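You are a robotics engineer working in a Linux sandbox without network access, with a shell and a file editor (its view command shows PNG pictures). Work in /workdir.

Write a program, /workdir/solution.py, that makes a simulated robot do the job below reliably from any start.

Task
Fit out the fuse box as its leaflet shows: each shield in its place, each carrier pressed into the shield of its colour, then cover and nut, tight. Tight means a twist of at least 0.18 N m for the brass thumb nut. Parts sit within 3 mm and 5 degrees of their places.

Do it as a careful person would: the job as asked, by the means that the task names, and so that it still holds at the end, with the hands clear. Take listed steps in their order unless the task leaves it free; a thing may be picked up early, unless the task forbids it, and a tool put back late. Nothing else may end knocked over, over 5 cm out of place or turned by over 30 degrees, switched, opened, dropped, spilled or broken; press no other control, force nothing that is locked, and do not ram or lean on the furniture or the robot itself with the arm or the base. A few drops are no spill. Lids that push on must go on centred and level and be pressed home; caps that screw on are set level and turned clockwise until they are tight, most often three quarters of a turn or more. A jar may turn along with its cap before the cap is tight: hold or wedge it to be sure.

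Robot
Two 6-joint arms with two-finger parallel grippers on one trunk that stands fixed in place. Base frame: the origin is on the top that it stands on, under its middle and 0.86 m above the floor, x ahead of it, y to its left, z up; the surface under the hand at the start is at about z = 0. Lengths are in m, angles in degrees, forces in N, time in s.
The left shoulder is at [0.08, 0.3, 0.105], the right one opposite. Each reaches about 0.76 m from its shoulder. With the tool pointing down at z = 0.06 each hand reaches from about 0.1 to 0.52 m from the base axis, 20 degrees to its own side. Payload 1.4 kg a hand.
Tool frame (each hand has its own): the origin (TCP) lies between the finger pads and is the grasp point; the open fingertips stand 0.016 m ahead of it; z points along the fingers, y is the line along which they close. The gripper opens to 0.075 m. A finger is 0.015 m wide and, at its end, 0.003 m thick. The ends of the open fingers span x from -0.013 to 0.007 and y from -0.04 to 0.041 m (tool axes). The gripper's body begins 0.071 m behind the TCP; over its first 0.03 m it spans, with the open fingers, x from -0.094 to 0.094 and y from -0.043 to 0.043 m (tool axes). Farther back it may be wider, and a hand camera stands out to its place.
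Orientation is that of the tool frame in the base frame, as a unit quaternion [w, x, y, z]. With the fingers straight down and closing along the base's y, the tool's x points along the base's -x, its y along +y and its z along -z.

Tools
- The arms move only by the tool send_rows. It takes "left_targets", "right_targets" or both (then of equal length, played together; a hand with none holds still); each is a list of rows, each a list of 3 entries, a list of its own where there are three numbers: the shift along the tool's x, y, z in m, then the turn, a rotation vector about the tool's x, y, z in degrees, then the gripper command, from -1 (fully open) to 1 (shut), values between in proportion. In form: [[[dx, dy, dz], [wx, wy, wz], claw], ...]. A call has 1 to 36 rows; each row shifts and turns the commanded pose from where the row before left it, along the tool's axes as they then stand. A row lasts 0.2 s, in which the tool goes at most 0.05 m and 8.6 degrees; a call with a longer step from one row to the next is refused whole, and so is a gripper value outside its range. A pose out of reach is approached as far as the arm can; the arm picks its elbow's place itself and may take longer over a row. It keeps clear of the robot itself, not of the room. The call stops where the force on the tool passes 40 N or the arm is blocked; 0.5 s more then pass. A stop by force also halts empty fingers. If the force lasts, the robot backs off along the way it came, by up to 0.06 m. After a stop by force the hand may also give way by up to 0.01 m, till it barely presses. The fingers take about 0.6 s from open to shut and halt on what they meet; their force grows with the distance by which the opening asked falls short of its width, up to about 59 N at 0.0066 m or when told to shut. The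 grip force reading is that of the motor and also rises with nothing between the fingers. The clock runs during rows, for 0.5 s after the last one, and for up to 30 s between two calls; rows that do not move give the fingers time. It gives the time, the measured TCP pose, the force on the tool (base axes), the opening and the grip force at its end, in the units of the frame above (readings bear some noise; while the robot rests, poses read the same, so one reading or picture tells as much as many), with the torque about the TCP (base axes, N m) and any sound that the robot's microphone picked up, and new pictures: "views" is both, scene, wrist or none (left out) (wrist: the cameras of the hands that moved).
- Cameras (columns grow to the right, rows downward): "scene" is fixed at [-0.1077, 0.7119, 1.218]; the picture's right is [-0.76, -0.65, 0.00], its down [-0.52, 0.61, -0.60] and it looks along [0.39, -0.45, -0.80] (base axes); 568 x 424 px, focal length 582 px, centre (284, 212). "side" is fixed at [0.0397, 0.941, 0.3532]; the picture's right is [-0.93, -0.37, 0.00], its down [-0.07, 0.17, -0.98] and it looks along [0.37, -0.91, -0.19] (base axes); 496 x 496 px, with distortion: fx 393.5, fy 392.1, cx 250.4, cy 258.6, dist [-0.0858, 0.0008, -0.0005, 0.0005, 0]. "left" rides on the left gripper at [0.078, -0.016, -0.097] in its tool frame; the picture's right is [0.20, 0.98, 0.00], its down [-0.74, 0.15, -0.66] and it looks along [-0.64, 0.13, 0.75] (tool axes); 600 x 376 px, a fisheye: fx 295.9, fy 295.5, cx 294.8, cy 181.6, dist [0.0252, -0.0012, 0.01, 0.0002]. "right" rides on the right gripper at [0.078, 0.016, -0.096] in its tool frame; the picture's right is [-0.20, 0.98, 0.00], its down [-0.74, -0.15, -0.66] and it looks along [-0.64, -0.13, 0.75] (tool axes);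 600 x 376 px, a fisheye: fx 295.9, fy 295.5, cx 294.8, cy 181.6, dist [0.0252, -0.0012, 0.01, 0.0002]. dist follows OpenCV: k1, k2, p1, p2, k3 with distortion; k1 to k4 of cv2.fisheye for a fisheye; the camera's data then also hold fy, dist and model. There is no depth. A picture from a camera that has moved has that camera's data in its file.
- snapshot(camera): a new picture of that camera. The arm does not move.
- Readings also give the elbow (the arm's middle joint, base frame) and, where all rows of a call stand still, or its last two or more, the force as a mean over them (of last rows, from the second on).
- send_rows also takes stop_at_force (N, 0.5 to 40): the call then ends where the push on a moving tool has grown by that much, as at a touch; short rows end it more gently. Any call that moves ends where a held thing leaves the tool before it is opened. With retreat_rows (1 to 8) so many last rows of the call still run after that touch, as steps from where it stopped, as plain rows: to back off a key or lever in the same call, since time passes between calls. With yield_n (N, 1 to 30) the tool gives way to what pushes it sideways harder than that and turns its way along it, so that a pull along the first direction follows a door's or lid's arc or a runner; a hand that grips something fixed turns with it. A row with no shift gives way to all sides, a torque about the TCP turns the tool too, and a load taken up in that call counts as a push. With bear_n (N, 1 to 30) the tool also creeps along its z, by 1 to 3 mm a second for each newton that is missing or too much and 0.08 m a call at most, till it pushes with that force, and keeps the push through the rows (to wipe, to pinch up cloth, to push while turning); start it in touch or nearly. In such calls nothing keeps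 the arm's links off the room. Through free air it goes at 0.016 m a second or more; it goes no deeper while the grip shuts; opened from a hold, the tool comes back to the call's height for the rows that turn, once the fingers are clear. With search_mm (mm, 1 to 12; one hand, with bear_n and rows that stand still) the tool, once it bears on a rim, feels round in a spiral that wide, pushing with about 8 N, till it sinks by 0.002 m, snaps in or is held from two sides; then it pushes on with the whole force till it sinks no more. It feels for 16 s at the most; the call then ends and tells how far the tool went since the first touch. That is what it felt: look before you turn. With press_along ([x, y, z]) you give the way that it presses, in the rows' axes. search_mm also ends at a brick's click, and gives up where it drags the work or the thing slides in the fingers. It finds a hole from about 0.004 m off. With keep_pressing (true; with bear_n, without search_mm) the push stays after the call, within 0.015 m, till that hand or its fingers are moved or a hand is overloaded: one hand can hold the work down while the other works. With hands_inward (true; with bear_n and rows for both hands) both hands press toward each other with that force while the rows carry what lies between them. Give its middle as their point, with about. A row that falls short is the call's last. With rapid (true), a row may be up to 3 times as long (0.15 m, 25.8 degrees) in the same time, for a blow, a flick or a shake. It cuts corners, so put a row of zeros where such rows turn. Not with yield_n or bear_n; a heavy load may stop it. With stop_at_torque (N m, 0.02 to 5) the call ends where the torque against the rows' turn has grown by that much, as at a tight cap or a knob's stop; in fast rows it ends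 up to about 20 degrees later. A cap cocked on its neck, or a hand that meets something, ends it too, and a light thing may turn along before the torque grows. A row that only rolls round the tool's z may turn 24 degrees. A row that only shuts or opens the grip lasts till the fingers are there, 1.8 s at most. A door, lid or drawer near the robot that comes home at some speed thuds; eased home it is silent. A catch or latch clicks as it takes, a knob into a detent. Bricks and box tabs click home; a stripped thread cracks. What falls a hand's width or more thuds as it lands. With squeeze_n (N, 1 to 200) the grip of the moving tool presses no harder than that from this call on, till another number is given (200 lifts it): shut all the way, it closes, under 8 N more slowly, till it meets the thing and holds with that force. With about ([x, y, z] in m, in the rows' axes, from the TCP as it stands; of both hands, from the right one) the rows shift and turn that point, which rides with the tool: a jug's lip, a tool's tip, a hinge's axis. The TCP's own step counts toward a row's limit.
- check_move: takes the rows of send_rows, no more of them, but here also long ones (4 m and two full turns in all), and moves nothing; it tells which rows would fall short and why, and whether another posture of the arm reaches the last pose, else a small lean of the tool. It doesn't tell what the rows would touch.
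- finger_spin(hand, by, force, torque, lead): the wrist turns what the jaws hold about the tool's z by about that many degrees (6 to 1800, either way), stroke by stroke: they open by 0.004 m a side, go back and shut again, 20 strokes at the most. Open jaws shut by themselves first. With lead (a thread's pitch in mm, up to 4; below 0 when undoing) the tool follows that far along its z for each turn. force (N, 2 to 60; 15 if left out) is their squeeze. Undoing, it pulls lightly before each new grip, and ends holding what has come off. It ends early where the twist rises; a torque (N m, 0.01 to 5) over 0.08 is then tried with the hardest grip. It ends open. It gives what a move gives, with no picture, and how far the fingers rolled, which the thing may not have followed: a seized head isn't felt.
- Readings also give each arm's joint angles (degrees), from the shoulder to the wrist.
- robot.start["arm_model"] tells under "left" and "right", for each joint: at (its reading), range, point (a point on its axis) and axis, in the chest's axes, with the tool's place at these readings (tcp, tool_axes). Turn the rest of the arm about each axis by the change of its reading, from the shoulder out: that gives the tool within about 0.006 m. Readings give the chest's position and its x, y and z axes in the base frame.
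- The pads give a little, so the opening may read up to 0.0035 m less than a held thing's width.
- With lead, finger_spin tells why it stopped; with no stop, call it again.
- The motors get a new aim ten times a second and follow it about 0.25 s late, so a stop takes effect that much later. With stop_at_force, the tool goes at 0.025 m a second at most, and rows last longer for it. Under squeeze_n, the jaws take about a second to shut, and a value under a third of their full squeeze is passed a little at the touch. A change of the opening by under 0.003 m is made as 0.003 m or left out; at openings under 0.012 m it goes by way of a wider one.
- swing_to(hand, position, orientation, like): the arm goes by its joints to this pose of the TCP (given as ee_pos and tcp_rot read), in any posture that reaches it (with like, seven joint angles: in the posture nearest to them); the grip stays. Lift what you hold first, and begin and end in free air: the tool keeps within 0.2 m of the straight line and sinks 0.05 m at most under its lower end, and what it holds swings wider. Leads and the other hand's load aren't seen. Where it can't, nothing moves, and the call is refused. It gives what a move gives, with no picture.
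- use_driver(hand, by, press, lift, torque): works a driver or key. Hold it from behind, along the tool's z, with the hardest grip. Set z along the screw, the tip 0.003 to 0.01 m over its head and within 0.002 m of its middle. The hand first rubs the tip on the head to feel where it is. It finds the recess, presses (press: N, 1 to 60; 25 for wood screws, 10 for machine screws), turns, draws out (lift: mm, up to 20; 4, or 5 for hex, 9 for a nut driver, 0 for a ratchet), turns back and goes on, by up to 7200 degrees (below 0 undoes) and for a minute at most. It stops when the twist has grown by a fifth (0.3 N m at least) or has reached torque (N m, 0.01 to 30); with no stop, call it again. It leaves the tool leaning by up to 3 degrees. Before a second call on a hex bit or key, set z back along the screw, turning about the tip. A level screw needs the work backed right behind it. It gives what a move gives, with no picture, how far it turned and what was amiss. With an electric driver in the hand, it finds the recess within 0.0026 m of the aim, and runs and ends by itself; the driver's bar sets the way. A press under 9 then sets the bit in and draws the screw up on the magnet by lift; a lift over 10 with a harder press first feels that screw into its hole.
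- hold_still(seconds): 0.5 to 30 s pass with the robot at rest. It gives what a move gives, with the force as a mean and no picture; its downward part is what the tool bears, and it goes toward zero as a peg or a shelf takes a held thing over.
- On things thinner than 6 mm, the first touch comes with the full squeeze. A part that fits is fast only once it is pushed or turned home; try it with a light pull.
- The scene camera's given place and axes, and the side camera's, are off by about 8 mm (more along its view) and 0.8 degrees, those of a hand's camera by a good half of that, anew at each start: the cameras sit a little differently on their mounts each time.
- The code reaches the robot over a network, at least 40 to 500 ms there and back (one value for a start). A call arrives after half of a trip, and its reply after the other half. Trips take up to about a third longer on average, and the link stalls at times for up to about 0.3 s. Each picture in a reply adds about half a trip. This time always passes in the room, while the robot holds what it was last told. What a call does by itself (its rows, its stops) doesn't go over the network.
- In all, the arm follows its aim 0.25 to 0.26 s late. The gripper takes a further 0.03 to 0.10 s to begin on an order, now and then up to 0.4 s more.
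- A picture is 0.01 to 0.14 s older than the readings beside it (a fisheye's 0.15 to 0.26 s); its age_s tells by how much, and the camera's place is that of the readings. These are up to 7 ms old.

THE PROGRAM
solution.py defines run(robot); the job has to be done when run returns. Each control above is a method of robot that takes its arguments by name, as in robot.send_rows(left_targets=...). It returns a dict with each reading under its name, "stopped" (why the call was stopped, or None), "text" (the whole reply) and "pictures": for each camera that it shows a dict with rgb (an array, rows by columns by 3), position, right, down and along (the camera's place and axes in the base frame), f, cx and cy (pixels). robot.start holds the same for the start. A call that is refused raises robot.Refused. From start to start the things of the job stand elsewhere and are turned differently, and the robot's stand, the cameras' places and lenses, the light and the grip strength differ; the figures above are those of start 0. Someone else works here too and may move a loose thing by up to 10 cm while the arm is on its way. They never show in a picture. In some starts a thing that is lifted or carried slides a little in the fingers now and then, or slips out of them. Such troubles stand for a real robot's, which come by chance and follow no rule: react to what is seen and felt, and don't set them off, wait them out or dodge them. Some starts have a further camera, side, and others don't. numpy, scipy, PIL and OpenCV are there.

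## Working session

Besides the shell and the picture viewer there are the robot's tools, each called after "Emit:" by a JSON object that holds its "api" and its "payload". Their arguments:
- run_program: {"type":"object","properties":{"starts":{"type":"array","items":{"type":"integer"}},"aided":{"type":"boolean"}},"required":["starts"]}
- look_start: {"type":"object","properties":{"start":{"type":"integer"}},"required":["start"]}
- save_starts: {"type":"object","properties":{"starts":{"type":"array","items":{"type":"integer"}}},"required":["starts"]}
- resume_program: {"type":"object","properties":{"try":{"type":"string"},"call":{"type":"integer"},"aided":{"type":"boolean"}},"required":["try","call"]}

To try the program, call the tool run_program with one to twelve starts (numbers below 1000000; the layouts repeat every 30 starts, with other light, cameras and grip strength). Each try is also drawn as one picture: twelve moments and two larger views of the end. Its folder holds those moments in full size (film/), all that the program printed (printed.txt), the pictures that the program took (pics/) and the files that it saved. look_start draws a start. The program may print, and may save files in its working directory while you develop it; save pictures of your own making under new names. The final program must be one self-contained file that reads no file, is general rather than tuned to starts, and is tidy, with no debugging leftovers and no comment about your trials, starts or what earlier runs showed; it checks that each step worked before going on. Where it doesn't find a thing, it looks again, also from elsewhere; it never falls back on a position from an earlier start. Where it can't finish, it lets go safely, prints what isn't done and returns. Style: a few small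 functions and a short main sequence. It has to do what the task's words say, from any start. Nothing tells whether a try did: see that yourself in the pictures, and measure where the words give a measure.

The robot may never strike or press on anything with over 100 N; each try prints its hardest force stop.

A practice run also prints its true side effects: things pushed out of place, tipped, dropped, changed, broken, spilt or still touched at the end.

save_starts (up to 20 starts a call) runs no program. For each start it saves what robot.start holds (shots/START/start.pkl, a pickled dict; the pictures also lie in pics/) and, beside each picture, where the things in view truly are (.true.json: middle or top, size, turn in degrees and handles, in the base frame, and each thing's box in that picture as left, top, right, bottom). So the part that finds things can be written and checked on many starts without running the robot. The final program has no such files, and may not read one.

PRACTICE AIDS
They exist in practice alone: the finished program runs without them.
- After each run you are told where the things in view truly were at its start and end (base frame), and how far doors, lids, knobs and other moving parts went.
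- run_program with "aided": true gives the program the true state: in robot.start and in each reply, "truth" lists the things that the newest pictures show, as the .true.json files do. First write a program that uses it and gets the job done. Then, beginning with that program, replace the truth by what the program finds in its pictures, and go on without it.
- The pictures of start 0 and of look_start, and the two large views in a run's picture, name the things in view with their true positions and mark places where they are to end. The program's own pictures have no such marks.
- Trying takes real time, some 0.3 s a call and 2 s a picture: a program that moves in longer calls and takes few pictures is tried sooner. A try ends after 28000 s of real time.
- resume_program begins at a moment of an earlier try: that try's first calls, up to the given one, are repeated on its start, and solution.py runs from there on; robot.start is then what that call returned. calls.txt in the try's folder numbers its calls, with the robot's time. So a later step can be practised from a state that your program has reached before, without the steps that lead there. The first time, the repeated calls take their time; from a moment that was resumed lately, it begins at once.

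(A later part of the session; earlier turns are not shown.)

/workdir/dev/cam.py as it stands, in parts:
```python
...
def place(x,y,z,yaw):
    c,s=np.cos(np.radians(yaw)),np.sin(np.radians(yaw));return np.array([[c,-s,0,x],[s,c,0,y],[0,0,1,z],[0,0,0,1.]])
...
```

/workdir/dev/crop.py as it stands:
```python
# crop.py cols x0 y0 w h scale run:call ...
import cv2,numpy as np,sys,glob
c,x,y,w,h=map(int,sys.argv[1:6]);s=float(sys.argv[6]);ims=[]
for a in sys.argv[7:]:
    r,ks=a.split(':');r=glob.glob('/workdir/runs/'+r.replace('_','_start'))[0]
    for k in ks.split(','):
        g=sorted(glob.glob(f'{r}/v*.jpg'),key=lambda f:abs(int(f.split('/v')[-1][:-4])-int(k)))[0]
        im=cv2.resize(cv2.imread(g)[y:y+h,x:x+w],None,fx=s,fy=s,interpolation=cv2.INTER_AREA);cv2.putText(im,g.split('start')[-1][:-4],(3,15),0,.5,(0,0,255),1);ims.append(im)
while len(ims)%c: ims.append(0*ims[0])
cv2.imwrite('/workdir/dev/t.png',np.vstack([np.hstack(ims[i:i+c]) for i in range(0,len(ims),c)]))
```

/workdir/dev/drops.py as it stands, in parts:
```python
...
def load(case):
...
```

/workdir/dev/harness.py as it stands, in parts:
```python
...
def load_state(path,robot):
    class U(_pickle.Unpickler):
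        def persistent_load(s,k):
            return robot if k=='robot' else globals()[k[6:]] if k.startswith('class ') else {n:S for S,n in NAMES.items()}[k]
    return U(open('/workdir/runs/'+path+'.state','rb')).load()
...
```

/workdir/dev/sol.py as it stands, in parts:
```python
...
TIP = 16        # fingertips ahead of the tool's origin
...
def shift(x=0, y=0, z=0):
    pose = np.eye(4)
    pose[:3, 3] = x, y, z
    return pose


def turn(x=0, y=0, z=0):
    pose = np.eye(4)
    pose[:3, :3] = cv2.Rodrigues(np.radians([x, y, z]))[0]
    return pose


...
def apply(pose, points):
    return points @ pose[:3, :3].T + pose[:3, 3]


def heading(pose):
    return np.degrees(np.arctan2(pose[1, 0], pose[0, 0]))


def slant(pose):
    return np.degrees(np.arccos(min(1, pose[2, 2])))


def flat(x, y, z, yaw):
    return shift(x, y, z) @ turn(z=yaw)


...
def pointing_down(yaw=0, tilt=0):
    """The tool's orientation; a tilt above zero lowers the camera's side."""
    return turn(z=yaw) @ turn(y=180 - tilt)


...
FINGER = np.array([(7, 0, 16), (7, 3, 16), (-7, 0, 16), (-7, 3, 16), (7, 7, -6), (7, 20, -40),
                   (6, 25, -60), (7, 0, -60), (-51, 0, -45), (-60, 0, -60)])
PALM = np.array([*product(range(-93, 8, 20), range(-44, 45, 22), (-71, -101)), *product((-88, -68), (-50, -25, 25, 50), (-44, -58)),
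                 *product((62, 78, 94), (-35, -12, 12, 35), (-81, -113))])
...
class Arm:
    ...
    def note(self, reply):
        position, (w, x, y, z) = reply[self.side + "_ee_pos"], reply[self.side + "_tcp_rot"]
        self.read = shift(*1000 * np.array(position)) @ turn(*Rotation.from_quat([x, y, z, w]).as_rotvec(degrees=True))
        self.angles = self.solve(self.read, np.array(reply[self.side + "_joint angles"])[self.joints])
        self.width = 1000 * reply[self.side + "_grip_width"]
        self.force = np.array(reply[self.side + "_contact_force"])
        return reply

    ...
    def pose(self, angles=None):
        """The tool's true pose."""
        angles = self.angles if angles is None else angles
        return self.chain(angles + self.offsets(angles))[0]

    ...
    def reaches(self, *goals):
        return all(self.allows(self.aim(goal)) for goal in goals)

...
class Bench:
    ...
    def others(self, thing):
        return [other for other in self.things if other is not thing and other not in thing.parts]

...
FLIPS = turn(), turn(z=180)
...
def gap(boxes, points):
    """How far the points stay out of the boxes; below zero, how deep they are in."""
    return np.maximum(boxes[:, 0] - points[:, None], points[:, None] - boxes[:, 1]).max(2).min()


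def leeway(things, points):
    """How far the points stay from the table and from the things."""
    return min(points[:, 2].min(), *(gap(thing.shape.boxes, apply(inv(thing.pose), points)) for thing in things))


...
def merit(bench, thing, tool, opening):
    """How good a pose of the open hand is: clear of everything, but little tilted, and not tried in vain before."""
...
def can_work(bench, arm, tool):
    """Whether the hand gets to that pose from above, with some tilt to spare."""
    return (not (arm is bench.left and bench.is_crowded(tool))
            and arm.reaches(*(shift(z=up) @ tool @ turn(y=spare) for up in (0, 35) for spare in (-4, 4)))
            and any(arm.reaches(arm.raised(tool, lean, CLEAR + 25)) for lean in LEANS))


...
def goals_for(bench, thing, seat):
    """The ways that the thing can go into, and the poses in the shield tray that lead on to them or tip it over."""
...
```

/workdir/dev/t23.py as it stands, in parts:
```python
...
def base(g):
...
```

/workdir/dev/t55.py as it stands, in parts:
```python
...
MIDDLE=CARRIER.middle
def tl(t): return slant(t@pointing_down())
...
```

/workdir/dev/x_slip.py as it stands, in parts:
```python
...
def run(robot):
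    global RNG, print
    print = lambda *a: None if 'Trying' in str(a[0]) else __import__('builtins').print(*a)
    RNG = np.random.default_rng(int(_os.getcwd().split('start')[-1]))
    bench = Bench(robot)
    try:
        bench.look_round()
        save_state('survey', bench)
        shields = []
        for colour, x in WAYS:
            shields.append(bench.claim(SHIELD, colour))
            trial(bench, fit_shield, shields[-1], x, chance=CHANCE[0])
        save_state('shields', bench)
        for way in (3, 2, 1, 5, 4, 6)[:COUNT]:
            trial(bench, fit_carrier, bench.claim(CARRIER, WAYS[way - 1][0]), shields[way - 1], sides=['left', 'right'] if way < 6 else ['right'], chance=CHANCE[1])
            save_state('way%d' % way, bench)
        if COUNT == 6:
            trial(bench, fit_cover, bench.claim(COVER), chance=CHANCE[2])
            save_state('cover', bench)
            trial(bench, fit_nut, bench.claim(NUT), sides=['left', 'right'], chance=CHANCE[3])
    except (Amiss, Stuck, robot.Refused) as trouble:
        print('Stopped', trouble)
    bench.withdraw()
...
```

```bash
cd /workdir/dev; sed -i '/print = lambda/d; s/global RNG, print/global RNG/' x_slip.py; cat > build.sh <<'E'
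#!/bin/sh
# build.sh [experiment.py] : library -> dev/sol.py ; practice program -> solution.py (quiet)
cd /workdir/dev
cat src/*.py | grep -v '# DEV$' > sol.py
cat src/*.py $1 harness.py | grep -v 'print(f"Trying again' > ../solution.py
python -m pyflakes sol.py 2>/dev/null
E
./build.sh x_slip.py; grep -n 'print' ../solution.py | cut -c1-120
```

```text
1098:                print(f"While withdrawing: {trouble}.")
1183:    if thing.colour == "white" and within(along, across + 52, 122, 16):     # the label's print fits almost any pos
1492:        print(f"Stopped: {trouble}.")
1494:    print("Not done: " + ", ".join(to_do) + "." if to_do else "The fuse box is fitted out.")
1551:        print('Stopped', trouble)
1557:np.set_printoptions(precision=1,suppress=True,linewidth=200)
1586:    with open('notes.txt','a') as f: print('[%d]'%(len(REC.log)-1),*a,file=f)
1592:    except Exception: _tb.print_exc()
1593:    finally: rec.save();print('calls',len(rec.log),'cpu',round(_time.process_time()),'real',round(_time.time()-t))
```

Emit:
{"api": "run_program", "payload": {"starts": [219,220,221,222,223,224,225,226], "aided": true}}

```text
start 219: the program ran to its end; ended at 1741 s after 860 calls; force stops 1, the hardest at 43 N; side effects: none; picture: runs/033_start219/film.png
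truly, at the start (base frame, m): fuse box base middle [0.273, 0.14, 0.044], turned -82.0 degrees; red fuse shield middle [0.33, -0.113, 0.01], turned -90.0 degrees; yellow fuse shield middle [0.258, -0.058, 0.01], turned -90.0 degrees; white fuse shield middle [0.402, -0.113, 0.01], turned -90.0 degrees; blue fuse shield middle [0.402, -0.058, 0.01], turned -90.0 degrees; red fuse shield middle [0.258, -0.113, 0.01], turned -90.0 degrees; white fuse shield middle [0.33, -0.058, 0.01], turned -90.0 degrees; fuse box cover middle [0.462, 0.147, 0.023], turned -90.0 degrees; red fuse carrier middle [0.367, -0.231, 0.029], turned -92.0 degrees; yellow fuse carrier middle [0.445, -0.288, 0.029], turned -92.0 degrees; white fuse carrier middle [0.285, -0.283, 0.029], turned -92.0 degrees; blue fuse carrier middle [0.287, -0.228, 0.029], turned -92.0 degrees; red fuse carrier middle [0.447, -0.234, 0.029], turned -92.0 degrees; white fuse carrier middle [0.365, -0.286, 0.029], turned -92.0 degrees; brass thumb nut middle [0.229, -0.254, 0.011], turned -92.0 degrees; carrier tray middle [0.341, -0.257, 0.013], turned -92.0 degrees
truly, at the end (base frame, m): fuse box base middle [0.273, 0.14, 0.044], turned -82.0 degrees; red fuse shield middle [0.295, 0.082, 0.042], turned -82.0 degrees; yellow fuse shield middle [0.277, 0.201, 0.042], turned -82.0 degrees; white fuse shield middle [0.3, 0.051, 0.042], turned -82.0 degrees; blue fuse shield middle [0.29, 0.115, 0.042], turned -82.0 degrees; red fuse shield middle [0.273, 0.233, 0.042], turned 98.0 degrees; white fuse shield middle [0.282, 0.17, 0.042], turned -82.0 degrees; fuse box cover middle [0.462, 0.147, 0.023], turned -90.0 degrees; red fuse carrier middle [0.272, 0.233, 0.051], turned -82.0 degrees; yellow fuse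 carrier middle [0.277, 0.201, 0.051], turned 98.0 degrees; white fuse carrier middle [0.283, 0.17, 0.051], turned -82.0 degrees; blue fuse carrier middle [0.287, -0.228, 0.029], turned -92.0 degrees; red fuse carrier middle [0.447, -0.234, 0.029], turned -92.0 degrees; white fuse carrier middle [0.365, -0.286, 0.029], turned -92.0 degrees; brass thumb nut middle [0.229, -0.254, 0.011], turned -92.0 degrees; kitchen scale tare button middle [0.234, 0.335, 0.019], slid to -0.0 (shut 0.0, open 0.002)
truly, parts that move: kitchen scale tare button slides from 0 (shut) to 2 (open) mm: -0 at the start, -0 to -0 on the way, -0 at the end
calls 861 cpu 450 real 2810

start 220: the program ran to its end; ended at 712 s after 399 calls; force stops 0; side effects: none; picture: runs/033_start220/film.png
truly, at the start (base frame, m): fuse box base middle [0.259, 0.186, 0.044], turned -91.0 degrees; red fuse shield middle [0.28, -0.063, 0.01], turned -90.0 degrees; yellow fuse shield middle [0.208, -0.008, 0.01], turned -90.0 degrees; white fuse shield middle [0.352, -0.063, 0.01], turned -90.0 degrees; blue fuse shield middle [0.352, -0.008, 0.01], turned -90.0 degrees; red fuse shield middle [0.208, -0.063, 0.01], turned -90.0 degrees; white fuse shield middle [0.28, -0.008, 0.01], turned -90.0 degrees; fuse box cover middle [0.411, 0.219, 0.023], turned -92.0 degrees; red fuse carrier middle [0.286, -0.172, 0.029], turned -90.0 degrees; yellow fuse carrier middle [0.367, -0.227, 0.029], turned -90.0 degrees; white fuse carrier middle [0.207, -0.227, 0.029], turned -90.0 degrees; blue fuse carrier middle [0.206, -0.172, 0.029], turned -90.0 degrees; red fuse carrier middle [0.366, -0.172, 0.029], turned -90.0 degrees; white fuse carrier middle [0.287, -0.227, 0.029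], turned -90.0 degrees; brass thumb nut middle [0.149, -0.2, 0.011], turned -90.0 degrees; carrier tray middle [0.261, -0.2, 0.013], turned -90.0 degrees
truly, at the end (base frame, m): fuse box base middle [0.259, 0.186, 0.044], turned -91.0 degrees; red fuse shield middle [0.272, 0.126, 0.042], turned -91.0 degrees; yellow fuse shield middle [0.273, 0.246, 0.042], turned -90.0 degrees; white fuse shield middle [0.272, 0.094, 0.042], turned -90.0 degrees; blue fuse shield middle [0.272, 0.158, 0.042], turned -90.0 degrees; red fuse shield middle [0.274, 0.278, 0.042], turned -91.0 degrees; white fuse shield middle [0.272, 0.214, 0.042], turned -91.0 degrees; fuse box cover middle [0.411, 0.219, 0.023], turned -92.0 degrees; red fuse carrier middle [0.273, 0.278, 0.051], turned -91.0 degrees; yellow fuse carrier middle [0.273, 0.246, 0.051], turned -91.0 degrees; white fuse carrier middle [0.273, 0.214, 0.051], turned -91.0 degrees; blue fuse carrier middle [0.206, -0.172, 0.029], turned -90.0 degrees; red fuse carrier middle [0.366, -0.172, 0.029], turned -90.0 degrees; white fuse carrier middle [0.287, -0.227, 0.029], turned -90.0 degrees; brass thumb nut middle [0.149, -0.2, 0.011], turned -90.0 degrees; kitchen scale tare button middle [0.184, 0.385, 0.019], slid to -0.0 (shut 0.0, open 0.002)
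truly, parts that move: kitchen scale tare button slides from 0 (shut) to 2 (open) mm: -0 at the start, -0 to -0 on the way, -0 at the end
calls 400 cpu 162 real 1327

start 221: the program ran to its end; ended at 970 s after 536 calls; force stops 0; side effects: none; picture: runs/033_start221/film.png
truly, at the start (base frame, m): fuse box base middle [0.324, 0.136, 0.044], turned -93.0 degrees; red fuse shield middle [0.33, -0.113, 0.01], turned -90.0 degrees; yellow fuse shield middle [0.258, -0.058, 0.01], turned -90.0 degrees; white fuse shield middle [0.402, -0.113, 0.01], turned -90.0 degrees; blue fuse shield middle [0.402, -0.058, 0.01], turned -90.0 degrees; red fuse shield middle [0.258, -0.113, 0.01], turned -90.0 degrees; white fuse shield middle [0.33, -0.058, 0.01], turned -90.0 degrees; fuse box cover middle [0.467, 0.146, 0.023], turned -87.0 degrees; red fuse carrier middle [0.354, -0.22, 0.029], turned -88.0 degrees; yellow fuse carrier middle [0.436, -0.272, 0.029], turned -88.0 degrees; white fuse carrier middle [0.276, -0.277, 0.029], turned -88.0 degrees; blue fuse carrier middle [0.274, -0.222, 0.029], turned -88.0 degrees; red fuse carrier middle [0.434, -0.217, 0.029], turned -88.0 degrees; white fuse carrier middle [0.356, -0.275, 0.029], turned -88.0 degrees; brass thumb nut middle [0.218, -0.251, 0.011], turned -88.0 degrees; carrier tray middle [0.33, -0.248, 0.013], turned -88.0 degrees
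truly, at the end (base frame, m): fuse box base middle [0.324, 0.136, 0.044], turned -93.0 degrees; red fuse shield middle [0.334, 0.075, 0.042], turned -93.0 degrees; yellow fuse shield middle [0.341, 0.195, 0.042], turned -93.0 degrees; white fuse shield middle [0.332, 0.043, 0.042], turned -93.0 degrees; blue fuse shield middle [0.336, 0.107, 0.042], turned -93.0 degrees; red fuse shield middle [0.342, 0.227, 0.042], turned -93.0 degrees; white fuse shield middle [0.339, 0.163, 0.042], turned -93.0 degrees; fuse box cover middle [0.467, 0.146, 0.023], turned -87.0 degrees; red fuse carrier middle [0.342, 0.227, 0.051], turned -93.0 degrees; yellow fuse carrier middle [0.341, 0.195, 0.051], turned -93.0 degrees; white fuse carrier middle [0.339, 0.163, 0.051], turned -93.0 degrees; blue fuse carrier middle [0.274, -0.222, 0.029], turned -88.0 degrees; red fuse carrier middle [0.434, -0.217, 0.029], turned -88.0 degrees; white fuse carrier middle [0.356, -0.275, 0.029], turned -88.0 degrees; brass thumb nut middle [0.218, -0.251, 0.011], turned -88.0 degrees; kitchen scale tare button middle [0.234, 0.335, 0.019], slid to -0.0 (shut 0.0, open 0.002)
truly, parts that move: kitchen scale tare button slides from 0 (shut) to 2 (open) mm: -0 at the start, -0 to -0 on the way, -0 at the end
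calls 537 cpu 202 real 1678

start 222: the program ran to its end; ended at 1331 s after 618 calls; force stops 0; side effects: none; picture: runs/033_start222/film.png
truly, at the start (base frame, m): fuse box base middle [0.267, 0.187, 0.044], turned -88.0 degrees; red fuse shield middle [0.28, -0.063, 0.01], turned -90.0 degrees; yellow fuse shield middle [0.208, -0.008, 0.01], turned -90.0 degrees; white fuse shield middle [0.352, -0.063, 0.01], turned -90.0 degrees; blue fuse shield middle [0.352, -0.008, 0.01], turned -90.0 degrees; red fuse shield middle [0.208, -0.063, 0.01], turned -90.0 degrees; white fuse shield middle [0.28, -0.008, 0.01], turned -90.0 degrees; fuse box cover middle [0.406, 0.204, 0.023], turned -91.0 degrees; red fuse carrier middle [0.303, -0.178, 0.029], turned -89.0 degrees; yellow fuse carrier middle [0.384, -0.232, 0.029], turned -89.0 degrees; white fuse carrier middle [0.224, -0.233, 0.029], turned -89.0 degrees; blue fuse carrier middle [0.223, -0.178, 0.029], turned -89.0 degrees; red fuse carrier middle [0.383, -0.177, 0.029], turned -89.0 degrees; white fuse carrier middle [0.304, -0.233, 0.029], turned -89.0 degrees; brass thumb nut middle [0.166, -0.207, 0.011], turned -89.0 degrees; carrier tray middle [0.278, -0.205, 0.013], turned -89.0 degrees
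truly, at the end (base frame, m): fuse box base middle [0.267, 0.187, 0.044], turned -88.0 degrees; red fuse shield middle [0.283, 0.128, 0.042], turned -88.0 degrees; yellow fuse shield middle [0.278, 0.248, 0.042], turned -88.0 degrees; white fuse shield middle [0.284, 0.096, 0.042], turned -88.0 degrees; blue fuse shield middle [0.282, 0.16, 0.042], turned -87.0 degrees; red fuse shield middle [0.277, 0.28, 0.042], turned -88.0 degrees; white fuse shield middle [0.28, 0.216, 0.042], turned -88.0 degrees; fuse box cover middle [0.408, 0.205, 0.023], turned -89.0 degrees; red fuse carrier middle [0.277, 0.28, 0.051], turned -88.0 degrees; yellow fuse carrier middle [0.279, 0.248, 0.051], turned -88.0 degrees; white fuse carrier middle [0.28, 0.216, 0.051], turned -88.0 degrees; blue fuse carrier middle [0.223, -0.178, 0.029], turned -89.0 degrees; red fuse carrier middle [0.383, -0.177, 0.029], turned -89.0 degrees; white fuse carrier middle [0.304, -0.233, 0.029], turned -89.0 degrees; brass thumb nut middle [0.166, -0.207, 0.011], turned -89.0 degrees; kitchen scale tare button middle [0.184, 0.385, 0.019], slid to -0.0 (shut 0.0, open 0.002)
truly, parts that move: kitchen scale tare button slides from 0 (shut) to 2 (open) mm: -0 at the start, -0 to -0 on the way, -0 at the end
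calls 619 cpu 341 real 2246

start 223: the program ran to its end; ended at 868 s after 469 calls; force stops 1, the hardest at 44 N; side effects: none; picture: runs/033_start223/film.png
truly, at the start (base frame, m): fuse box base middle [0.211, 0.193, 0.044], turned -93.0 degrees; red fuse shield middle [0.28, -0.063, 0.01], turned -90.0 degrees; yellow fuse shield middle [0.208, -0.008, 0.01], turned -90.0 degrees; white fuse shield middle [0.352, -0.063, 0.01], turned -90.0 degrees; blue fuse shield middle [0.352, -0.008, 0.01], turned -90.0 degrees; red fuse shield middle [0.208, -0.063, 0.01], turned -90.0 degrees; white fuse shield middle [0.28, -0.008, 0.01], turned -90.0 degrees; fuse box cover middle [0.413, 0.21, 0.023], turned -89.0 degrees; red fuse carrier middle [0.31, -0.182, 0.029], turned -89.0 degrees; yellow fuse carrier middle [0.391, -0.235, 0.029], turned -89.0 degrees; white fuse carrier middle [0.231, -0.238, 0.029], turned -89.0 degrees; blue fuse carrier middle [0.23, -0.183, 0.029], turned -89.0 degrees; red fuse carrier middle [0.39, -0.18, 0.029], turned -89.0 degrees; white fuse carrier middle [0.311, -0.237, 0.029], turned -89.0 degrees; brass thumb nut middle [0.173, -0.211, 0.011], turned -89.0 degrees; carrier tray middle [0.285, -0.209, 0.013], turned -89.0 degrees
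truly, at the end (base frame, m): fuse box base middle [0.211, 0.193, 0.044], turned -93.0 degrees; red fuse shield middle [0.222, 0.133, 0.042], turned -93.0 degrees; yellow fuse shield middle [0.227, 0.252, 0.042], turned 88.0 degrees; white fuse shield middle [0.22, 0.1, 0.042], turned -93.0 degrees; blue fuse shield middle [0.223, 0.165, 0.042], turned -93.0 degrees; red fuse shield middle [0.229, 0.284, 0.042], turned -93.0 degrees; white fuse shield middle [0.226, 0.22, 0.042], turned 87.0 degrees; fuse box cover middle [0.413, 0.21, 0.023], turned -89.0 degrees; red fuse carrier middle [0.229, 0.284, 0.051], turned -93.0 degrees; yellow fuse carrier middle [0.227, 0.252, 0.051], turned -93.0 degrees; white fuse carrier middle [0.226, 0.22, 0.051], turned -93.0 degrees; blue fuse carrier middle [0.23, -0.183, 0.029], turned -89.0 degrees; red fuse carrier middle [0.39, -0.18, 0.029], turned -89.0 degrees; white fuse carrier middle [0.311, -0.237, 0.029], turned -89.0 degrees; brass thumb nut middle [0.173, -0.211, 0.011], turned -89.0 degrees; kitchen scale tare button middle [0.184, 0.385, 0.019], slid to -0.0 (shut 0.0, open 0.002)
truly, parts that move: kitchen scale tare button slides from 0 (shut) to 2 (open) mm: -0 at the start, -0 to -0 on the way, -0 at the end
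calls 470 cpu 214 real 1542

start 224: the program ran to its end; ended at 1261 s after 658 calls; force stops 0; side effects: none; picture: runs/033_start224/film.png
truly, at the start (base frame, m): fuse box base middle [0.245, 0.145, 0.044], turned -96.0 degrees; red fuse shield middle [0.28, -0.113, 0.01], turned -90.0 degrees; yellow fuse shield middle [0.208, -0.058, 0.01], turned -90.0 degrees; white fuse shield middle [0.352, -0.113, 0.01], turned -90.0 degrees; blue fuse shield middle [0.352, -0.058, 0.01], turned -90.0 degrees; red fuse shield middle [0.208, -0.113, 0.01], turned -90.0 degrees; white fuse shield middle [0.28, -0.058, 0.01], turned -90.0 degrees; fuse box cover middle [0.42, 0.158, 0.023], turned -85.0 degrees; red fuse carrier middle [0.318, -0.224, 0.029], turned -90.0 degrees; yellow fuse carrier middle [0.397, -0.279, 0.029], turned -90.0 degrees; white fuse carrier middle [0.237, -0.278, 0.029], turned -90.0 degrees; blue fuse carrier middle [0.238, -0.223, 0.029], turned -90.0 degrees; red fuse carrier middle [0.398, -0.224, 0.029], turned -90.0 degrees; white fuse carrier middle [0.317, -0.279, 0.029], turned -90.0 degrees; brass thumb nut middle [0.181, -0.25, 0.011], turned -90.0 degrees; carrier tray middle [0.293, -0.251, 0.013], turned -90.0 degrees
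truly, at the end (base frame, m): fuse box base middle [0.245, 0.145, 0.044], turned -96.0 degrees; red fuse shield middle [0.253, 0.084, 0.042], turned -96.0 degrees; yellow fuse shield middle [0.264, 0.203, 0.042], turned 84.0 degrees; white fuse shield middle [0.249, 0.051, 0.042], turned -96.0 degrees; blue fuse shield middle [0.256, 0.115, 0.042], turned -96.0 degrees; red fuse shield middle [0.267, 0.235, 0.042], turned -96.0 degrees; white fuse shield middle [0.261, 0.171, 0.042], turned -96.0 degrees; fuse box cover middle [0.421, 0.158, 0.023], turned -86.0 degrees; red fuse carrier middle [0.267, 0.235, 0.051], turned 84.0 degrees; yellow fuse carrier middle [0.265, 0.203, 0.051], turned -96.0 degrees; white fuse carrier middle [0.261, 0.171, 0.051], turned -96.0 degrees; blue fuse carrier middle [0.238, -0.223, 0.029], turned -90.0 degrees; red fuse carrier middle [0.398, -0.224, 0.029], turned -90.0 degrees; white fuse carrier middle [0.317, -0.279, 0.029], turned -90.0 degrees; brass thumb nut middle [0.181, -0.25, 0.011], turned -90.0 degrees; kitchen scale tare button middle [0.184, 0.335, 0.019], slid to -0.0 (shut 0.0, open 0.002)
truly, parts that move: kitchen scale tare button slides from 0 (shut) to 2 (open) mm: -0 at the start, -0 to -0 on the way, -0 at the end
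calls 659 cpu 263 real 2108

start 225: the program ran to its end; ended at 885 s after 422 calls; force stops 0; side effects: none; picture: runs/033_start225/film.png
truly, at the start (base frame, m): fuse box base middle [0.222, 0.185, 0.044], turned -89.0 degrees; red fuse shield middle [0.28, -0.063, 0.01], turned -90.0 degrees; yellow fuse shield middle [0.208, -0.008, 0.01], turned -90.0 degrees; white fuse shield middle [0.352, -0.063, 0.01], turned -90.0 degrees; blue fuse shield middle [0.352, -0.008, 0.01], turned -90.0 degrees; red fuse shield middle [0.208, -0.063, 0.01], turned -90.0 degrees; white fuse shield middle [0.28, -0.008, 0.01], turned -90.0 degrees; fuse box cover middle [0.415, 0.219, 0.023], turned -86.0 degrees; red fuse carrier middle [0.308, -0.181, 0.029], turned -91.0 degrees; yellow fuse carrier middle [0.387, -0.237, 0.029], turned -91.0 degrees; white fuse carrier middle [0.227, -0.234, 0.029], turned -91.0 degrees; blue fuse carrier middle [0.228, -0.179, 0.029], turned -91.0 degrees; red fuse carrier middle [0.388, -0.182, 0.029], turned -91.0 degrees; white fuse carrier middle [0.307, -0.236, 0.029], turned -91.0 degrees; brass thumb nut middle [0.17, -0.206, 0.011], turned -91.0 degrees; carrier tray middle [0.282, -0.208, 0.013], turned -91.0 degrees
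truly, at the end (base frame, m): fuse box base middle [0.222, 0.185, 0.044], turned -89.0 degrees; red fuse shield middle [0.237, 0.126, 0.042], turned -89.0 degrees; yellow fuse shield middle [0.235, 0.246, 0.042], turned -89.0 degrees; white fuse shield middle [0.238, 0.093, 0.042], turned -89.0 degrees; blue fuse shield middle [0.236, 0.158, 0.042], turned -89.0 degrees; red fuse shield middle [0.234, 0.277, 0.042], turned 91.0 degrees; white fuse shield middle [0.236, 0.214, 0.042], turned -89.0 degrees; fuse box cover middle [0.415, 0.219, 0.023], turned -86.0 degrees; red fuse carrier middle [0.235, 0.277, 0.051], turned -89.0 degrees; yellow fuse carrier middle [0.235, 0.245, 0.051], turned -89.0 degrees; white fuse carrier middle [0.235, 0.213, 0.051], turned -89.0 degrees; blue fuse carrier middle [0.228, -0.179, 0.029], turned -91.0 degrees; red fuse carrier middle [0.388, -0.182, 0.029], turned -91.0 degrees; white fuse carrier middle [0.307, -0.236, 0.029], turned -91.0 degrees; brass thumb nut middle [0.17, -0.206, 0.011], turned -91.0 degrees; kitchen scale tare button middle [0.184, 0.385, 0.019], slid to -0.0 (shut 0.0, open 0.002)
truly, parts that move: kitchen scale tare button slides from 0 (shut) to 2 (open) mm: -0 at the start, -0 to -0 on the way, -0 at the end
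calls 423 cpu 168 real 1483

start 226: the program ran to its end; ended at 1170 s after 568 calls; force stops 0; side effects: none; picture: runs/033_start226/film.png
truly, at the start (base frame, m): fuse box base middle [0.209, 0.195, 0.044], turned -87.0 degrees; red fuse shield middle [0.28, -0.063, 0.01], turned -90.0 degrees; yellow fuse shield middle [0.208, -0.008, 0.01], turned -90.0 degrees; white fuse shield middle [0.352, -0.063, 0.01], turned -90.0 degrees; blue fuse shield middle [0.352, -0.008, 0.01], turned -90.0 degrees; red fuse shield middle [0.208, -0.063, 0.01], turned -90.0 degrees; white fuse shield middle [0.28, -0.008, 0.01], turned -90.0 degrees; fuse box cover middle [0.395, 0.185, 0.023], turned -90.0 degrees; red fuse carrier middle [0.329, -0.175, 0.029], turned -86.0 degrees; yellow fuse carrier middle [0.413, -0.225, 0.029], turned -86.0 degrees; white fuse carrier middle [0.253, -0.236, 0.029], turned -86.0 degrees; blue fuse carrier middle [0.25, -0.181, 0.029], turned -86.0 degrees; red fuse carrier middle [0.409, -0.17, 0.029], turned -86.0 degrees; white fuse carrier middle [0.333, -0.23, 0.029], turned -86.0 degrees; brass thumb nut middle [0.195, -0.213, 0.011], turned -86.0 degrees; carrier tray middle [0.306, -0.205, 0.013], turned -86.0 degrees
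truly, at the end (base frame, m): fuse box base middle [0.269, 0.178, 0.044], turned -84.0 degrees; red fuse shield middle [0.29, 0.121, 0.042], turned 96.0 degrees; yellow fuse shield middle [0.276, 0.24, 0.042], turned -83.0 degrees; white fuse shield middle [0.293, 0.088, 0.042], turned 96.0 degrees; blue fuse shield middle [0.286, 0.152, 0.042], turned -83.0 degrees; red fuse shield middle [0.273, 0.271, 0.042], turned 96.0 degrees; white fuse shield middle [0.28, 0.208, 0.042], turned -83.0 degrees; fuse box cover middle [0.395, 0.185, 0.023], turned -90.0 degrees; red fuse carrier middle [0.273, 0.271, 0.051], turned 96.0 degrees; yellow fuse carrier middle [0.276, 0.24, 0.051], turned 96.0 degrees; white fuse carrier middle [0.28, 0.208, 0.051], turned -84.0 degrees; blue fuse carrier middle [0.25, -0.181, 0.029], turned -86.0 degrees; red fuse carrier middle [0.409, -0.17, 0.029], turned -86.0 degrees; white fuse carrier middle [0.333, -0.23, 0.029], turned -86.0 degrees; brass thumb nut middle [0.195, -0.213, 0.011], turned -86.0 degrees; kitchen scale tare button middle [0.184, 0.385, 0.019], slid to -0.0 (shut 0.0, open 0.002)
truly, parts that move: kitchen scale tare button slides from 0 (shut) to 2 (open) mm: -0 at the start, -0 to -0 on the way, -0 at the end; peg jaw turns from 0 (shut) to 17 (open) degrees: -0 at the start, -0 to -0 on the way, -0 at the end
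calls 569 cpu 253 real 1891
```

```bash
cd /workdir/runs; cat 033_*/notes.txt | grep -c DROP; cat 033_*/notes.txt | grep AMISS | cut -d' ' -f3- | sed 's/red \|white \|blue \|yellow //' | sort | uniq -c | sort -rn; for s in 219 223; do echo == $s; grep -E 'DROP|AMISS|inspect|move |RESULT|STOPPED' 033_start$s/notes.txt | grep -v 'as was asked' | grep -B5 -A3 -E 'STOPPED.*force' | cut -c1-190; done
```

```text
49
     28 the shield is no longer in the left hand
     11 the carrier is no longer in the left hand
      4 the carrier is no longer in the right hand
      3 the shield is caught on an edge
      2 the shield is not where it should be
      2 the carrier is not where it should be
      1 the shield does not sit in its place
      1 the right arm was stopped on its way
      1 the left arm was stopped on its way
      1 the carrier is caught on an edge
      1 something is in the way to the carrier
== 219
[380] inspect white carrier [256.9  66.7  50.8] -> 0.24 [256.1  57.6  38.3] slant 12 TRUE [387. 127.  12.] tilt 90
[386] inspect white carrier [287.2 175.6  60.8] -> 0.33 [230.2 179.6  48.8] slant 89 TRUE [387. 127.  12.] tilt 90
[392] inspect white carrier [252.2 104.6  50.4] -> 0.25 [252.2 125.9  71.7] slant 96 TRUE [387. 127.  12.] tilt 90
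[398] inspect white carrier [407.2 130.7  11.6] -> 0.60 [396.6 132.3   9.5] slant 89 TRUE [387. 127.  12.] tilt 90
[398] move white carrier -16.9 right tilts 37 4 girth 44.0 to [ 335.3 -103.7   43.4] slant 130 
[400] STOPPED right stopped in row 28 (right hand): the force on the tool passed its limit at 43 N (the readings are fro 51.1 [-0.4 -0.6 -0.8]
[400] AMISS the right arm was stopped on its way
[400] move white carrier -17.4 right tilts 49 8 girth 44.0 to [ 335.3 -103.7   43.4] slant 130 
[405] STOPPED right out of reach 51.1 [ 0.1 -1.2  0.8]
== 223
[277] AMISS the white shield is no longer in the left hand
[285] inspect white shield [223.1  96.8  38.3] -> 0.74 [221.3  98.6  43.8] slant 7 TRUE [222. 102.  45.] tilt 6
[285] move white shield 7.6 left tilts 0 0 girth 46.0 to [219.6  98.6  36.9] slant 0 final
[324] RESULT ok white shield 
[365] DROP white carrier left [230.8 218.1 101.4]
[369] STOPPED left stopped in row 11 (left hand): the force on the tool passed its limit at 44 N (the readings are from 42.8 [-1.3 -1.8 17. ]
[372] RESULT ok white carrier 
[420] RESULT ok yellow carrier 
[468] RESULT ok red carrier 
```

```bash
cd /workdir/runs; for d in 033_*; do echo -n "${d: -3}: "; grep -E 'DROP|AMISS|inspect|move |RESULT' $d/notes.txt | grep -v 'no longer' | awk '/DROP/{printf "| D%s%s ", substr($3,1,1), substr($4,1,1)} /inspect/{for(i=1;i<=NF;i++){if($i=="->")r=$(i+1); if($i=="slant")s=$(i+1)}; printf "%s/%s ", r, s} /move /{printf "M%s%s ", $5, ($NF=="final"?"f":"")} /AMISS/{printf "A(%s) ", $3" "$4" "$5" "$6" "$7} END{print ""}'; done
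```

```text
219: | Drs 0.49/3 M5.3f | Dbs 0.56/89 M-17.1 0.74/1 M7.7f A(the left arm was stopped) 0.67/1 M7.6f | Dws 0.67/1 M5.1f | Dwc 0.24/12 0.33/89 0.25/96 0.60/89 M-16.9 A(the right arm was stopped) M-17.4 A(something is in the way) 0.57/89 M-14.3 0.49/92 M7.1 0.63/91 M9.1f 0.36/1 M9.9f | Dyc 0.31/7 0.00/50 0.00/46 0.22/89 0.34/6 M10.0f 0.43/179 M3.2 0.42/91 M9.1f | Drc 0.25/179 0.18/120 0.00/91 0.47/90 M7.0 0.52/90 M7.5f 
220: | Dys 0.58/1 M8.4f | Dbs | Dws 0.72/2 M7.7f | Dyc 0.50/1 M10.0f | Drc 0.40/2 0.45/2 M10.0f 
221: | Drs 0.65/7 M8.5f | Dws 0.68/1 M8.5f | Dbs 0.57/2 M8.4f | Drs A(the red shield is caught) A(the white shield is not) 0.70/1 M7.6f | Dws A(the white shield is caught) | Dwc | Drc 0.18/78 0.21/122 0.46/0 M10.0f 
222: | Drs 0.47/22 M7.7f | Drs 0.47/3 M5.1f | Dws 0.70/1 M7.7f | Dwc 0.00/84 0.53/89 M7.1 0.58/89 M7.1 0.68/92 M8.7f A(the white carrier is caught) | Dyc | Drc 0.15/154 0.17/11 0.38/90 M6.6 0.47/92 M9.1f A(the red carrier is not) 0.47/91 M9.1f 
223: | Dys 0.64/0 M6.0f | Dws 0.60/1 M5.9f | Drs 0.33/66 0.62/2 M7.7f A(the white shield is not) 0.31/90 0.03/65 0.71/3 M8.3f | Dws 0.74/7 M7.6f | Dwc 
224: | Drs 0.53/3 M8.4f | Dys 0.47/2 M8.4f | Dws 0.69/7 M8.5f | Dbs 0.53/2 M5.9f | Drs 0.65/0 M7.6f A(the red shield does not) | Dws A(the white shield is caught) | Dwc 0.67/1 M10.0f | Drc 0.22/92 0.48/180 M-11.7 0.52/92 M7.1 0.55/91 M9.1f A(the red carrier is not) 0.43/1 M10.0f 
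225: | Drs 0.38/4 M8.5f | Dws 0.69/2 M7.8f | Dbs 0.65/1 M8.4f | Dyc 0.46/3 M10.0f | Drc 0.50/3 M10.0f 
226: | Drs 0.64/2 M4.8f | Dbs 0.62/2 M5.4f | Drs 0.47/90 M-11.9 0.62/3 M8.5f | Dws 0.29/86 0.70/1 M8.5f | Dwc | Dyc 0.38/90 M7.1 0.46/92 M7.1 0.47/91 M7.5f | Drc 0.39/6 0.19/89 M9.9f 
```

```bash
cd /workdir/runs; grep -vE 'gap' 033_start219/notes.txt | awk '/^\[398\] move/{f=1} /^\[470\]/{exit} f' | grep -v '    held\|find white' | cut -c1-170 | head -22; grep -B8 -A3 'left arm was stopped' 033_start219/notes.txt | cut -c1-200; cd ../dev; cat > t61.py <<'E'
from t55 import *
run='033_start219';b=load_state(run+'/shields');log=pickle.load(open(f'/workdir/runs/{run}/log.pkl','rb'))
a=b.right;a.angles=a.zero;a.note(log[400][2]);print(a.pose(),log[400][2]['text'][-500:])
thing=min((t for t in b.things if str(t)=='white carrier'),key=lambda t:t.pose[0,3])
print(b.room)
print([t for t in log[398][2]['truth'] if 'carrier' in t['name'] or 'cover' in t['name']])
E
python t61.py; python crop.py 3 0 0 1200 752 0.37 033_219:394,396,398
```

```text
[398] move white carrier -16.9 right tilts 37 4 girth 44.0 to [ 335.3 -103.7   43.4] slant 130 
[398] take white carrier right tilt 37 [374.2 139.5   9. ]
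[400] STOPPED right stopped in row 28 (right hand): the force on the tool passed its limit at 43 N (the readings are fro 51.1 [-0.4 -0.6 -0.8]
[400] AMISS the right arm was stopped on its way
[400] move white carrier -17.4 right tilts 49 8 girth 44.0 to [ 335.3 -103.7   43.4] slant 130 
[400] take white carrier right tilt 49 [374.2 139.5   9. ]
[402]     white carrier 0.74 37 [ 6.9 -2.4 -1.4 -0.8 -0.2  0.1]
[405] STOPPED right out of reach 51.1 [ 0.1 -1.2  0.8]
[406] AMISS something is in the way to the white carrier
[415] inspect white carrier [408.4 128.1  12.5] -> 0.57 [397.2 133.6  10.4] slant 89 TRUE [387. 127.  12.] tilt 90
[415] move white carrier -14.3 left tilts 13 12 girth 44.0 to [289.  -66.8  16. ] slant 90 
[415] take white carrier left tilt 13 [374.9 141.2  10.1]
[417]     white carrier 0.64 52 [-0.7 -1.4  0.5  0.  -0.  -0.1]
[420]     white carrier 0.58 52 [-0.1  0.8 -0.2 -0.1 -0.   0. ]
[424]    width 43.1
[445] inspect white carrier [311.9 -88.8  21.4] -> 0.49 [305.5 -82.6  15.8] slant 92 TRUE [291. -86.  16.] tilt 90
[445] move white carrier 7.1 right tilts 2 0 girth 44.0 to [ 342.2 -107.6   16. ] slant 90 
[445] take white carrier right tilt 2 [289.  -65.9  16.4]
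[447]     white carrier 0.48 51 [-1.7 -0.2 -0.4 -0.1  0.1 -1.4]
[450]     white carrier 0.52 52 [ 1.7  0.2 -2.6 -0.3  0.6 -0.3]
[454]    width 43.1
[474] inspect white carrier [310.2 -92.1  15.6] -> 0.63 [319.8 -96.7  16.9] slant 91 TRUE [ 307. -101.   16.] tilt 90
[206]       gap [ 1.2 -1.1  3.3]
[207]     red shield 0.63 72 [0.8 0.2 0.4 0.  0.2 0.3]
[208]       gap [-0.2  0.2 -2.5]
[209]       gap [-0.2  2.  -0.4]
[210]       gap [ 1.1 -0.2  2.1]
[211]    width 45.7
[212] AMISS the red shield is no longer in the left hand
[213] STOPPED left stopped in row 1 (left hand): the held thing left the tool; the commanded pose is now the measured o 14.6 [ 0.4 -1.8  0. ]
[213] AMISS the left arm was stopped on its way
[216] find red shield ['0.33 [ 377.5 -220.8   27.5]', '0.71 [ 341.1 -109.4   11.4]']
[222] inspect red shield [ 341.1 -109.4   11.4] -> 0.67 [ 341.3 -108.8   11.3] slant 1 TRUE [ 329. -114.   10.] tilt 0
[222] move red shield 7.6 left tilts 18 18 girth 46.0 to [304.9  87.   36.5] slant 0 final
[[  0.7  -0.3   0.6 396.2]
 [ -0.3  -0.9  -0.1 131.9]
 [  0.6  -0.1  -0.8  95.1]
 [  0.    0.    0.    1. ]] th: 0.0511
right_grip_force: 0.0
right_joint angles: [65.3, 61.1, 0.0, 34.0, 80.6, 126.4, -98.0]
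right_elbow: [0.1649, -0.0719, 0.2328]
right joints allow a turn about the tool's z of: [10.0, -20.0]
chest position: [-0.0001, -0.0, 0.105]
chest axes: [[1.0, 0.0, 0.0], [0.0, 1.0, 0.0], [0.0, 0.0, 1.0]]
stops so far: 1, the hardest at 43 N
stopped in row 28 (right hand): the force on the tool passed its limit at 43 N (the readings are from after the stop); the commanded pose is now the measured one
[[[   0.  -500.   -50. ]
  [ 700.   500.    10. ]]

 [[ 517.9 -500.     0. ]
  [ 700.   500.   100. ]]

 [[ 195.3 -319.3    0. ]
  [ 495.3 -179.3   28. ]]

 [[   0.  -700.     0. ]
  [ 700.  -380.7  200. ]]]
[{'name': 'fuse box cover', 'centre': [0.462, 0.147, 0.023], 'size': [0.229, 0.059, 0.045], 'yaw': -90.0, 'tilt': 0, 'foot_top_z': [0.0, 0.045]}, {'name': 'red fuse carrier', 'centre': [0.367, -0.231, 0.029], 'size': [0.024, 0.044, 0.047], 'yaw': -92.0, 'tilt': 0, 'foot_top_z': [0.005, 0.052]}, {'name': 'yellow fuse carrier', 'centre': [0.445, -0.289, 0.029], 'size': [0.024, 0.044, 0.047], 'yaw': -92.0, 'tilt': 0, 'foot_top_z': [0.005, 0.052]}, {'name': 'white fuse carrier', 'centre': [0.387, 0.127, 0.012], 'size': [0.024, 0.044, 0.047], 'yaw': 160.0, 'tilt': 90, 'foot_top_z': [0.0, 0.024]}, {'name': 'blue fuse carrier', 'centre': [0.287, -0.228, 0.029], 'size': [0.024, 0.044, 0.047], 'yaw': -92.0, 'tilt': 0, 'foot_top_z': [0.005, 0.052]}, {'name': 'red fuse carrier', 'centre': [0.447, -0.234, 0.029], 'size': [0.024, 0.044, 0.047], 'yaw': -92.0, 'tilt': 0, 'foot_top_z': [0.005, 0.052]}, {'name': 'white fuse carrier', 'centre': [0.365, -0.286, 0.029], 'size': [0.024, 0.044, 0.047], 'yaw': -92.0, 'tilt': 0, 'foot_top_z': [0.005, 0.052]}]
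```

View /workdir/dev/t.png

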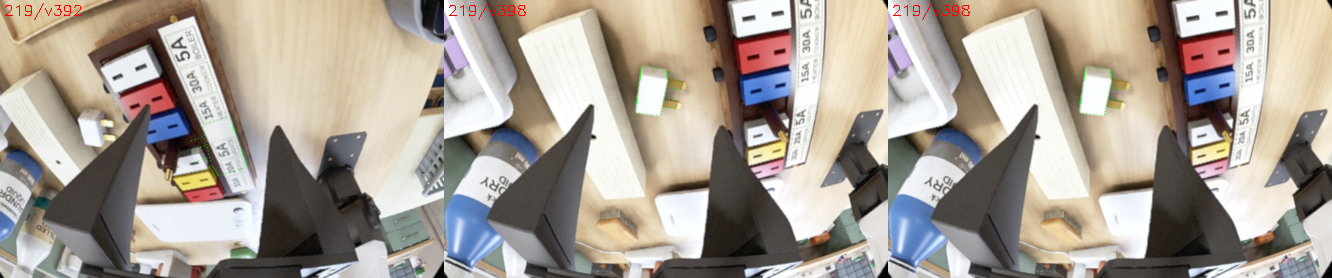

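```bash
cd /workdir/dev; cat > t61.py <<'E'
from t55 import *
run='033_start219';b=load_state(run+'/shields')
thing=min((t for t in b.things if str(t)=='white carrier'),key=lambda t:t.pose[0,3])
thing.pose=flat(407.2,130.7,11.5,-20)@turn(y=90)@inv(MIDDLE);print(thing.pose[:3,3])
seat=[s for s in b.base.parts if s.colour=='white'][0].pose
goals=goals_for(b,thing,seat);print([(round(g.bonus,1),round(heading(g.place@turn(y=-90)))) for g in goals if abs(slant(g.place)-90)<1 and abs(g.place[2,1])<.1][::2])
for arm,flip,across,pitch in product(b.arms,FLIPS,(0,90),range(0,360,6)):
    grip=MIDDLE@turn(z=across+180*(arm is b.right))@turn(y=pitch)@shift(z=2-TIP);t=thing.pose@flip@grip
    if tl(t)<40 and arm.reaches(t) and not across:
        w=51;fingers=np.linspace(FINGER[[0,1,2,3]],FINGER[[7,6,8,8]],9).reshape(-1,3)+(0,w/2,0)
        fingers,palm=apply(t,np.vstack([fingers,fingers*(1,-1,1)])),apply(t,PALM);o=b.others(thing)
        best=max([(merit(b,thing,g.place@grip,51)+g.bonus,can_work(b,arm,g.place@grip)) for g in goals if arm in g.arms and tl(g.place@grip)<g.tilt and can_work(b,arm,g.place@grip)],default=None)
        print(arm.side,'tilt %.0f yaw %.0f'%(tl(t),heading(t@pointing_down())),'%.0f %.0f %.0f'%(leeway(o,fingers),leeway(o,palm),gap(b.room,palm)),can_work(b,arm,t),best)
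E
OMP_NUM_THREADS=1 python t61.py
```

```text
[375.4 142.3  11.5]
[(np.float64(-13.5), -60), (np.float64(-13.5), -45), (np.float64(-12.8), 135), (np.float64(1.1), 150), (np.float64(1.1), 165), (np.float64(-13.6), -60), (np.float64(-13.5), -45), (np.float64(-4.1), 135), (np.float64(1.1), 150), (np.float64(-6.5), 165)]
left tilt 36 yaw -20 6 -6 23 True (np.float64(-17.05959930094397), True)
left tilt 30 yaw -20 6 -1 37 True (np.float64(-10.699362316072161), True)
left tilt 24 yaw -20 7 2 40 True (np.float64(-10.633239867092568), True)
left tilt 18 yaw -20 6 4 32 True (np.float64(-10.581811295663996), True)
left tilt 12 yaw -20 3 7 24 True (np.float64(-10.545076601786446), True)
left tilt 6 yaw -20 -0 8 17 True None
left tilt 0 yaw -20 -3 18 8 True (np.float64(-18.43642838663963), True)
left tilt 6 yaw -20 -6 15 0 False (np.float64(-13.218483626427334), True)
left tilt 12 yaw -20 -8 5 -6 False (np.float64(-12.675688846684405), True)
right tilt 30 yaw 160 1 -9 8 False (np.float64(2.0612244897959178), True)
right tilt 36 yaw 160 -7 -11 -3 False (np.float64(2.0783673469387747), True)
```

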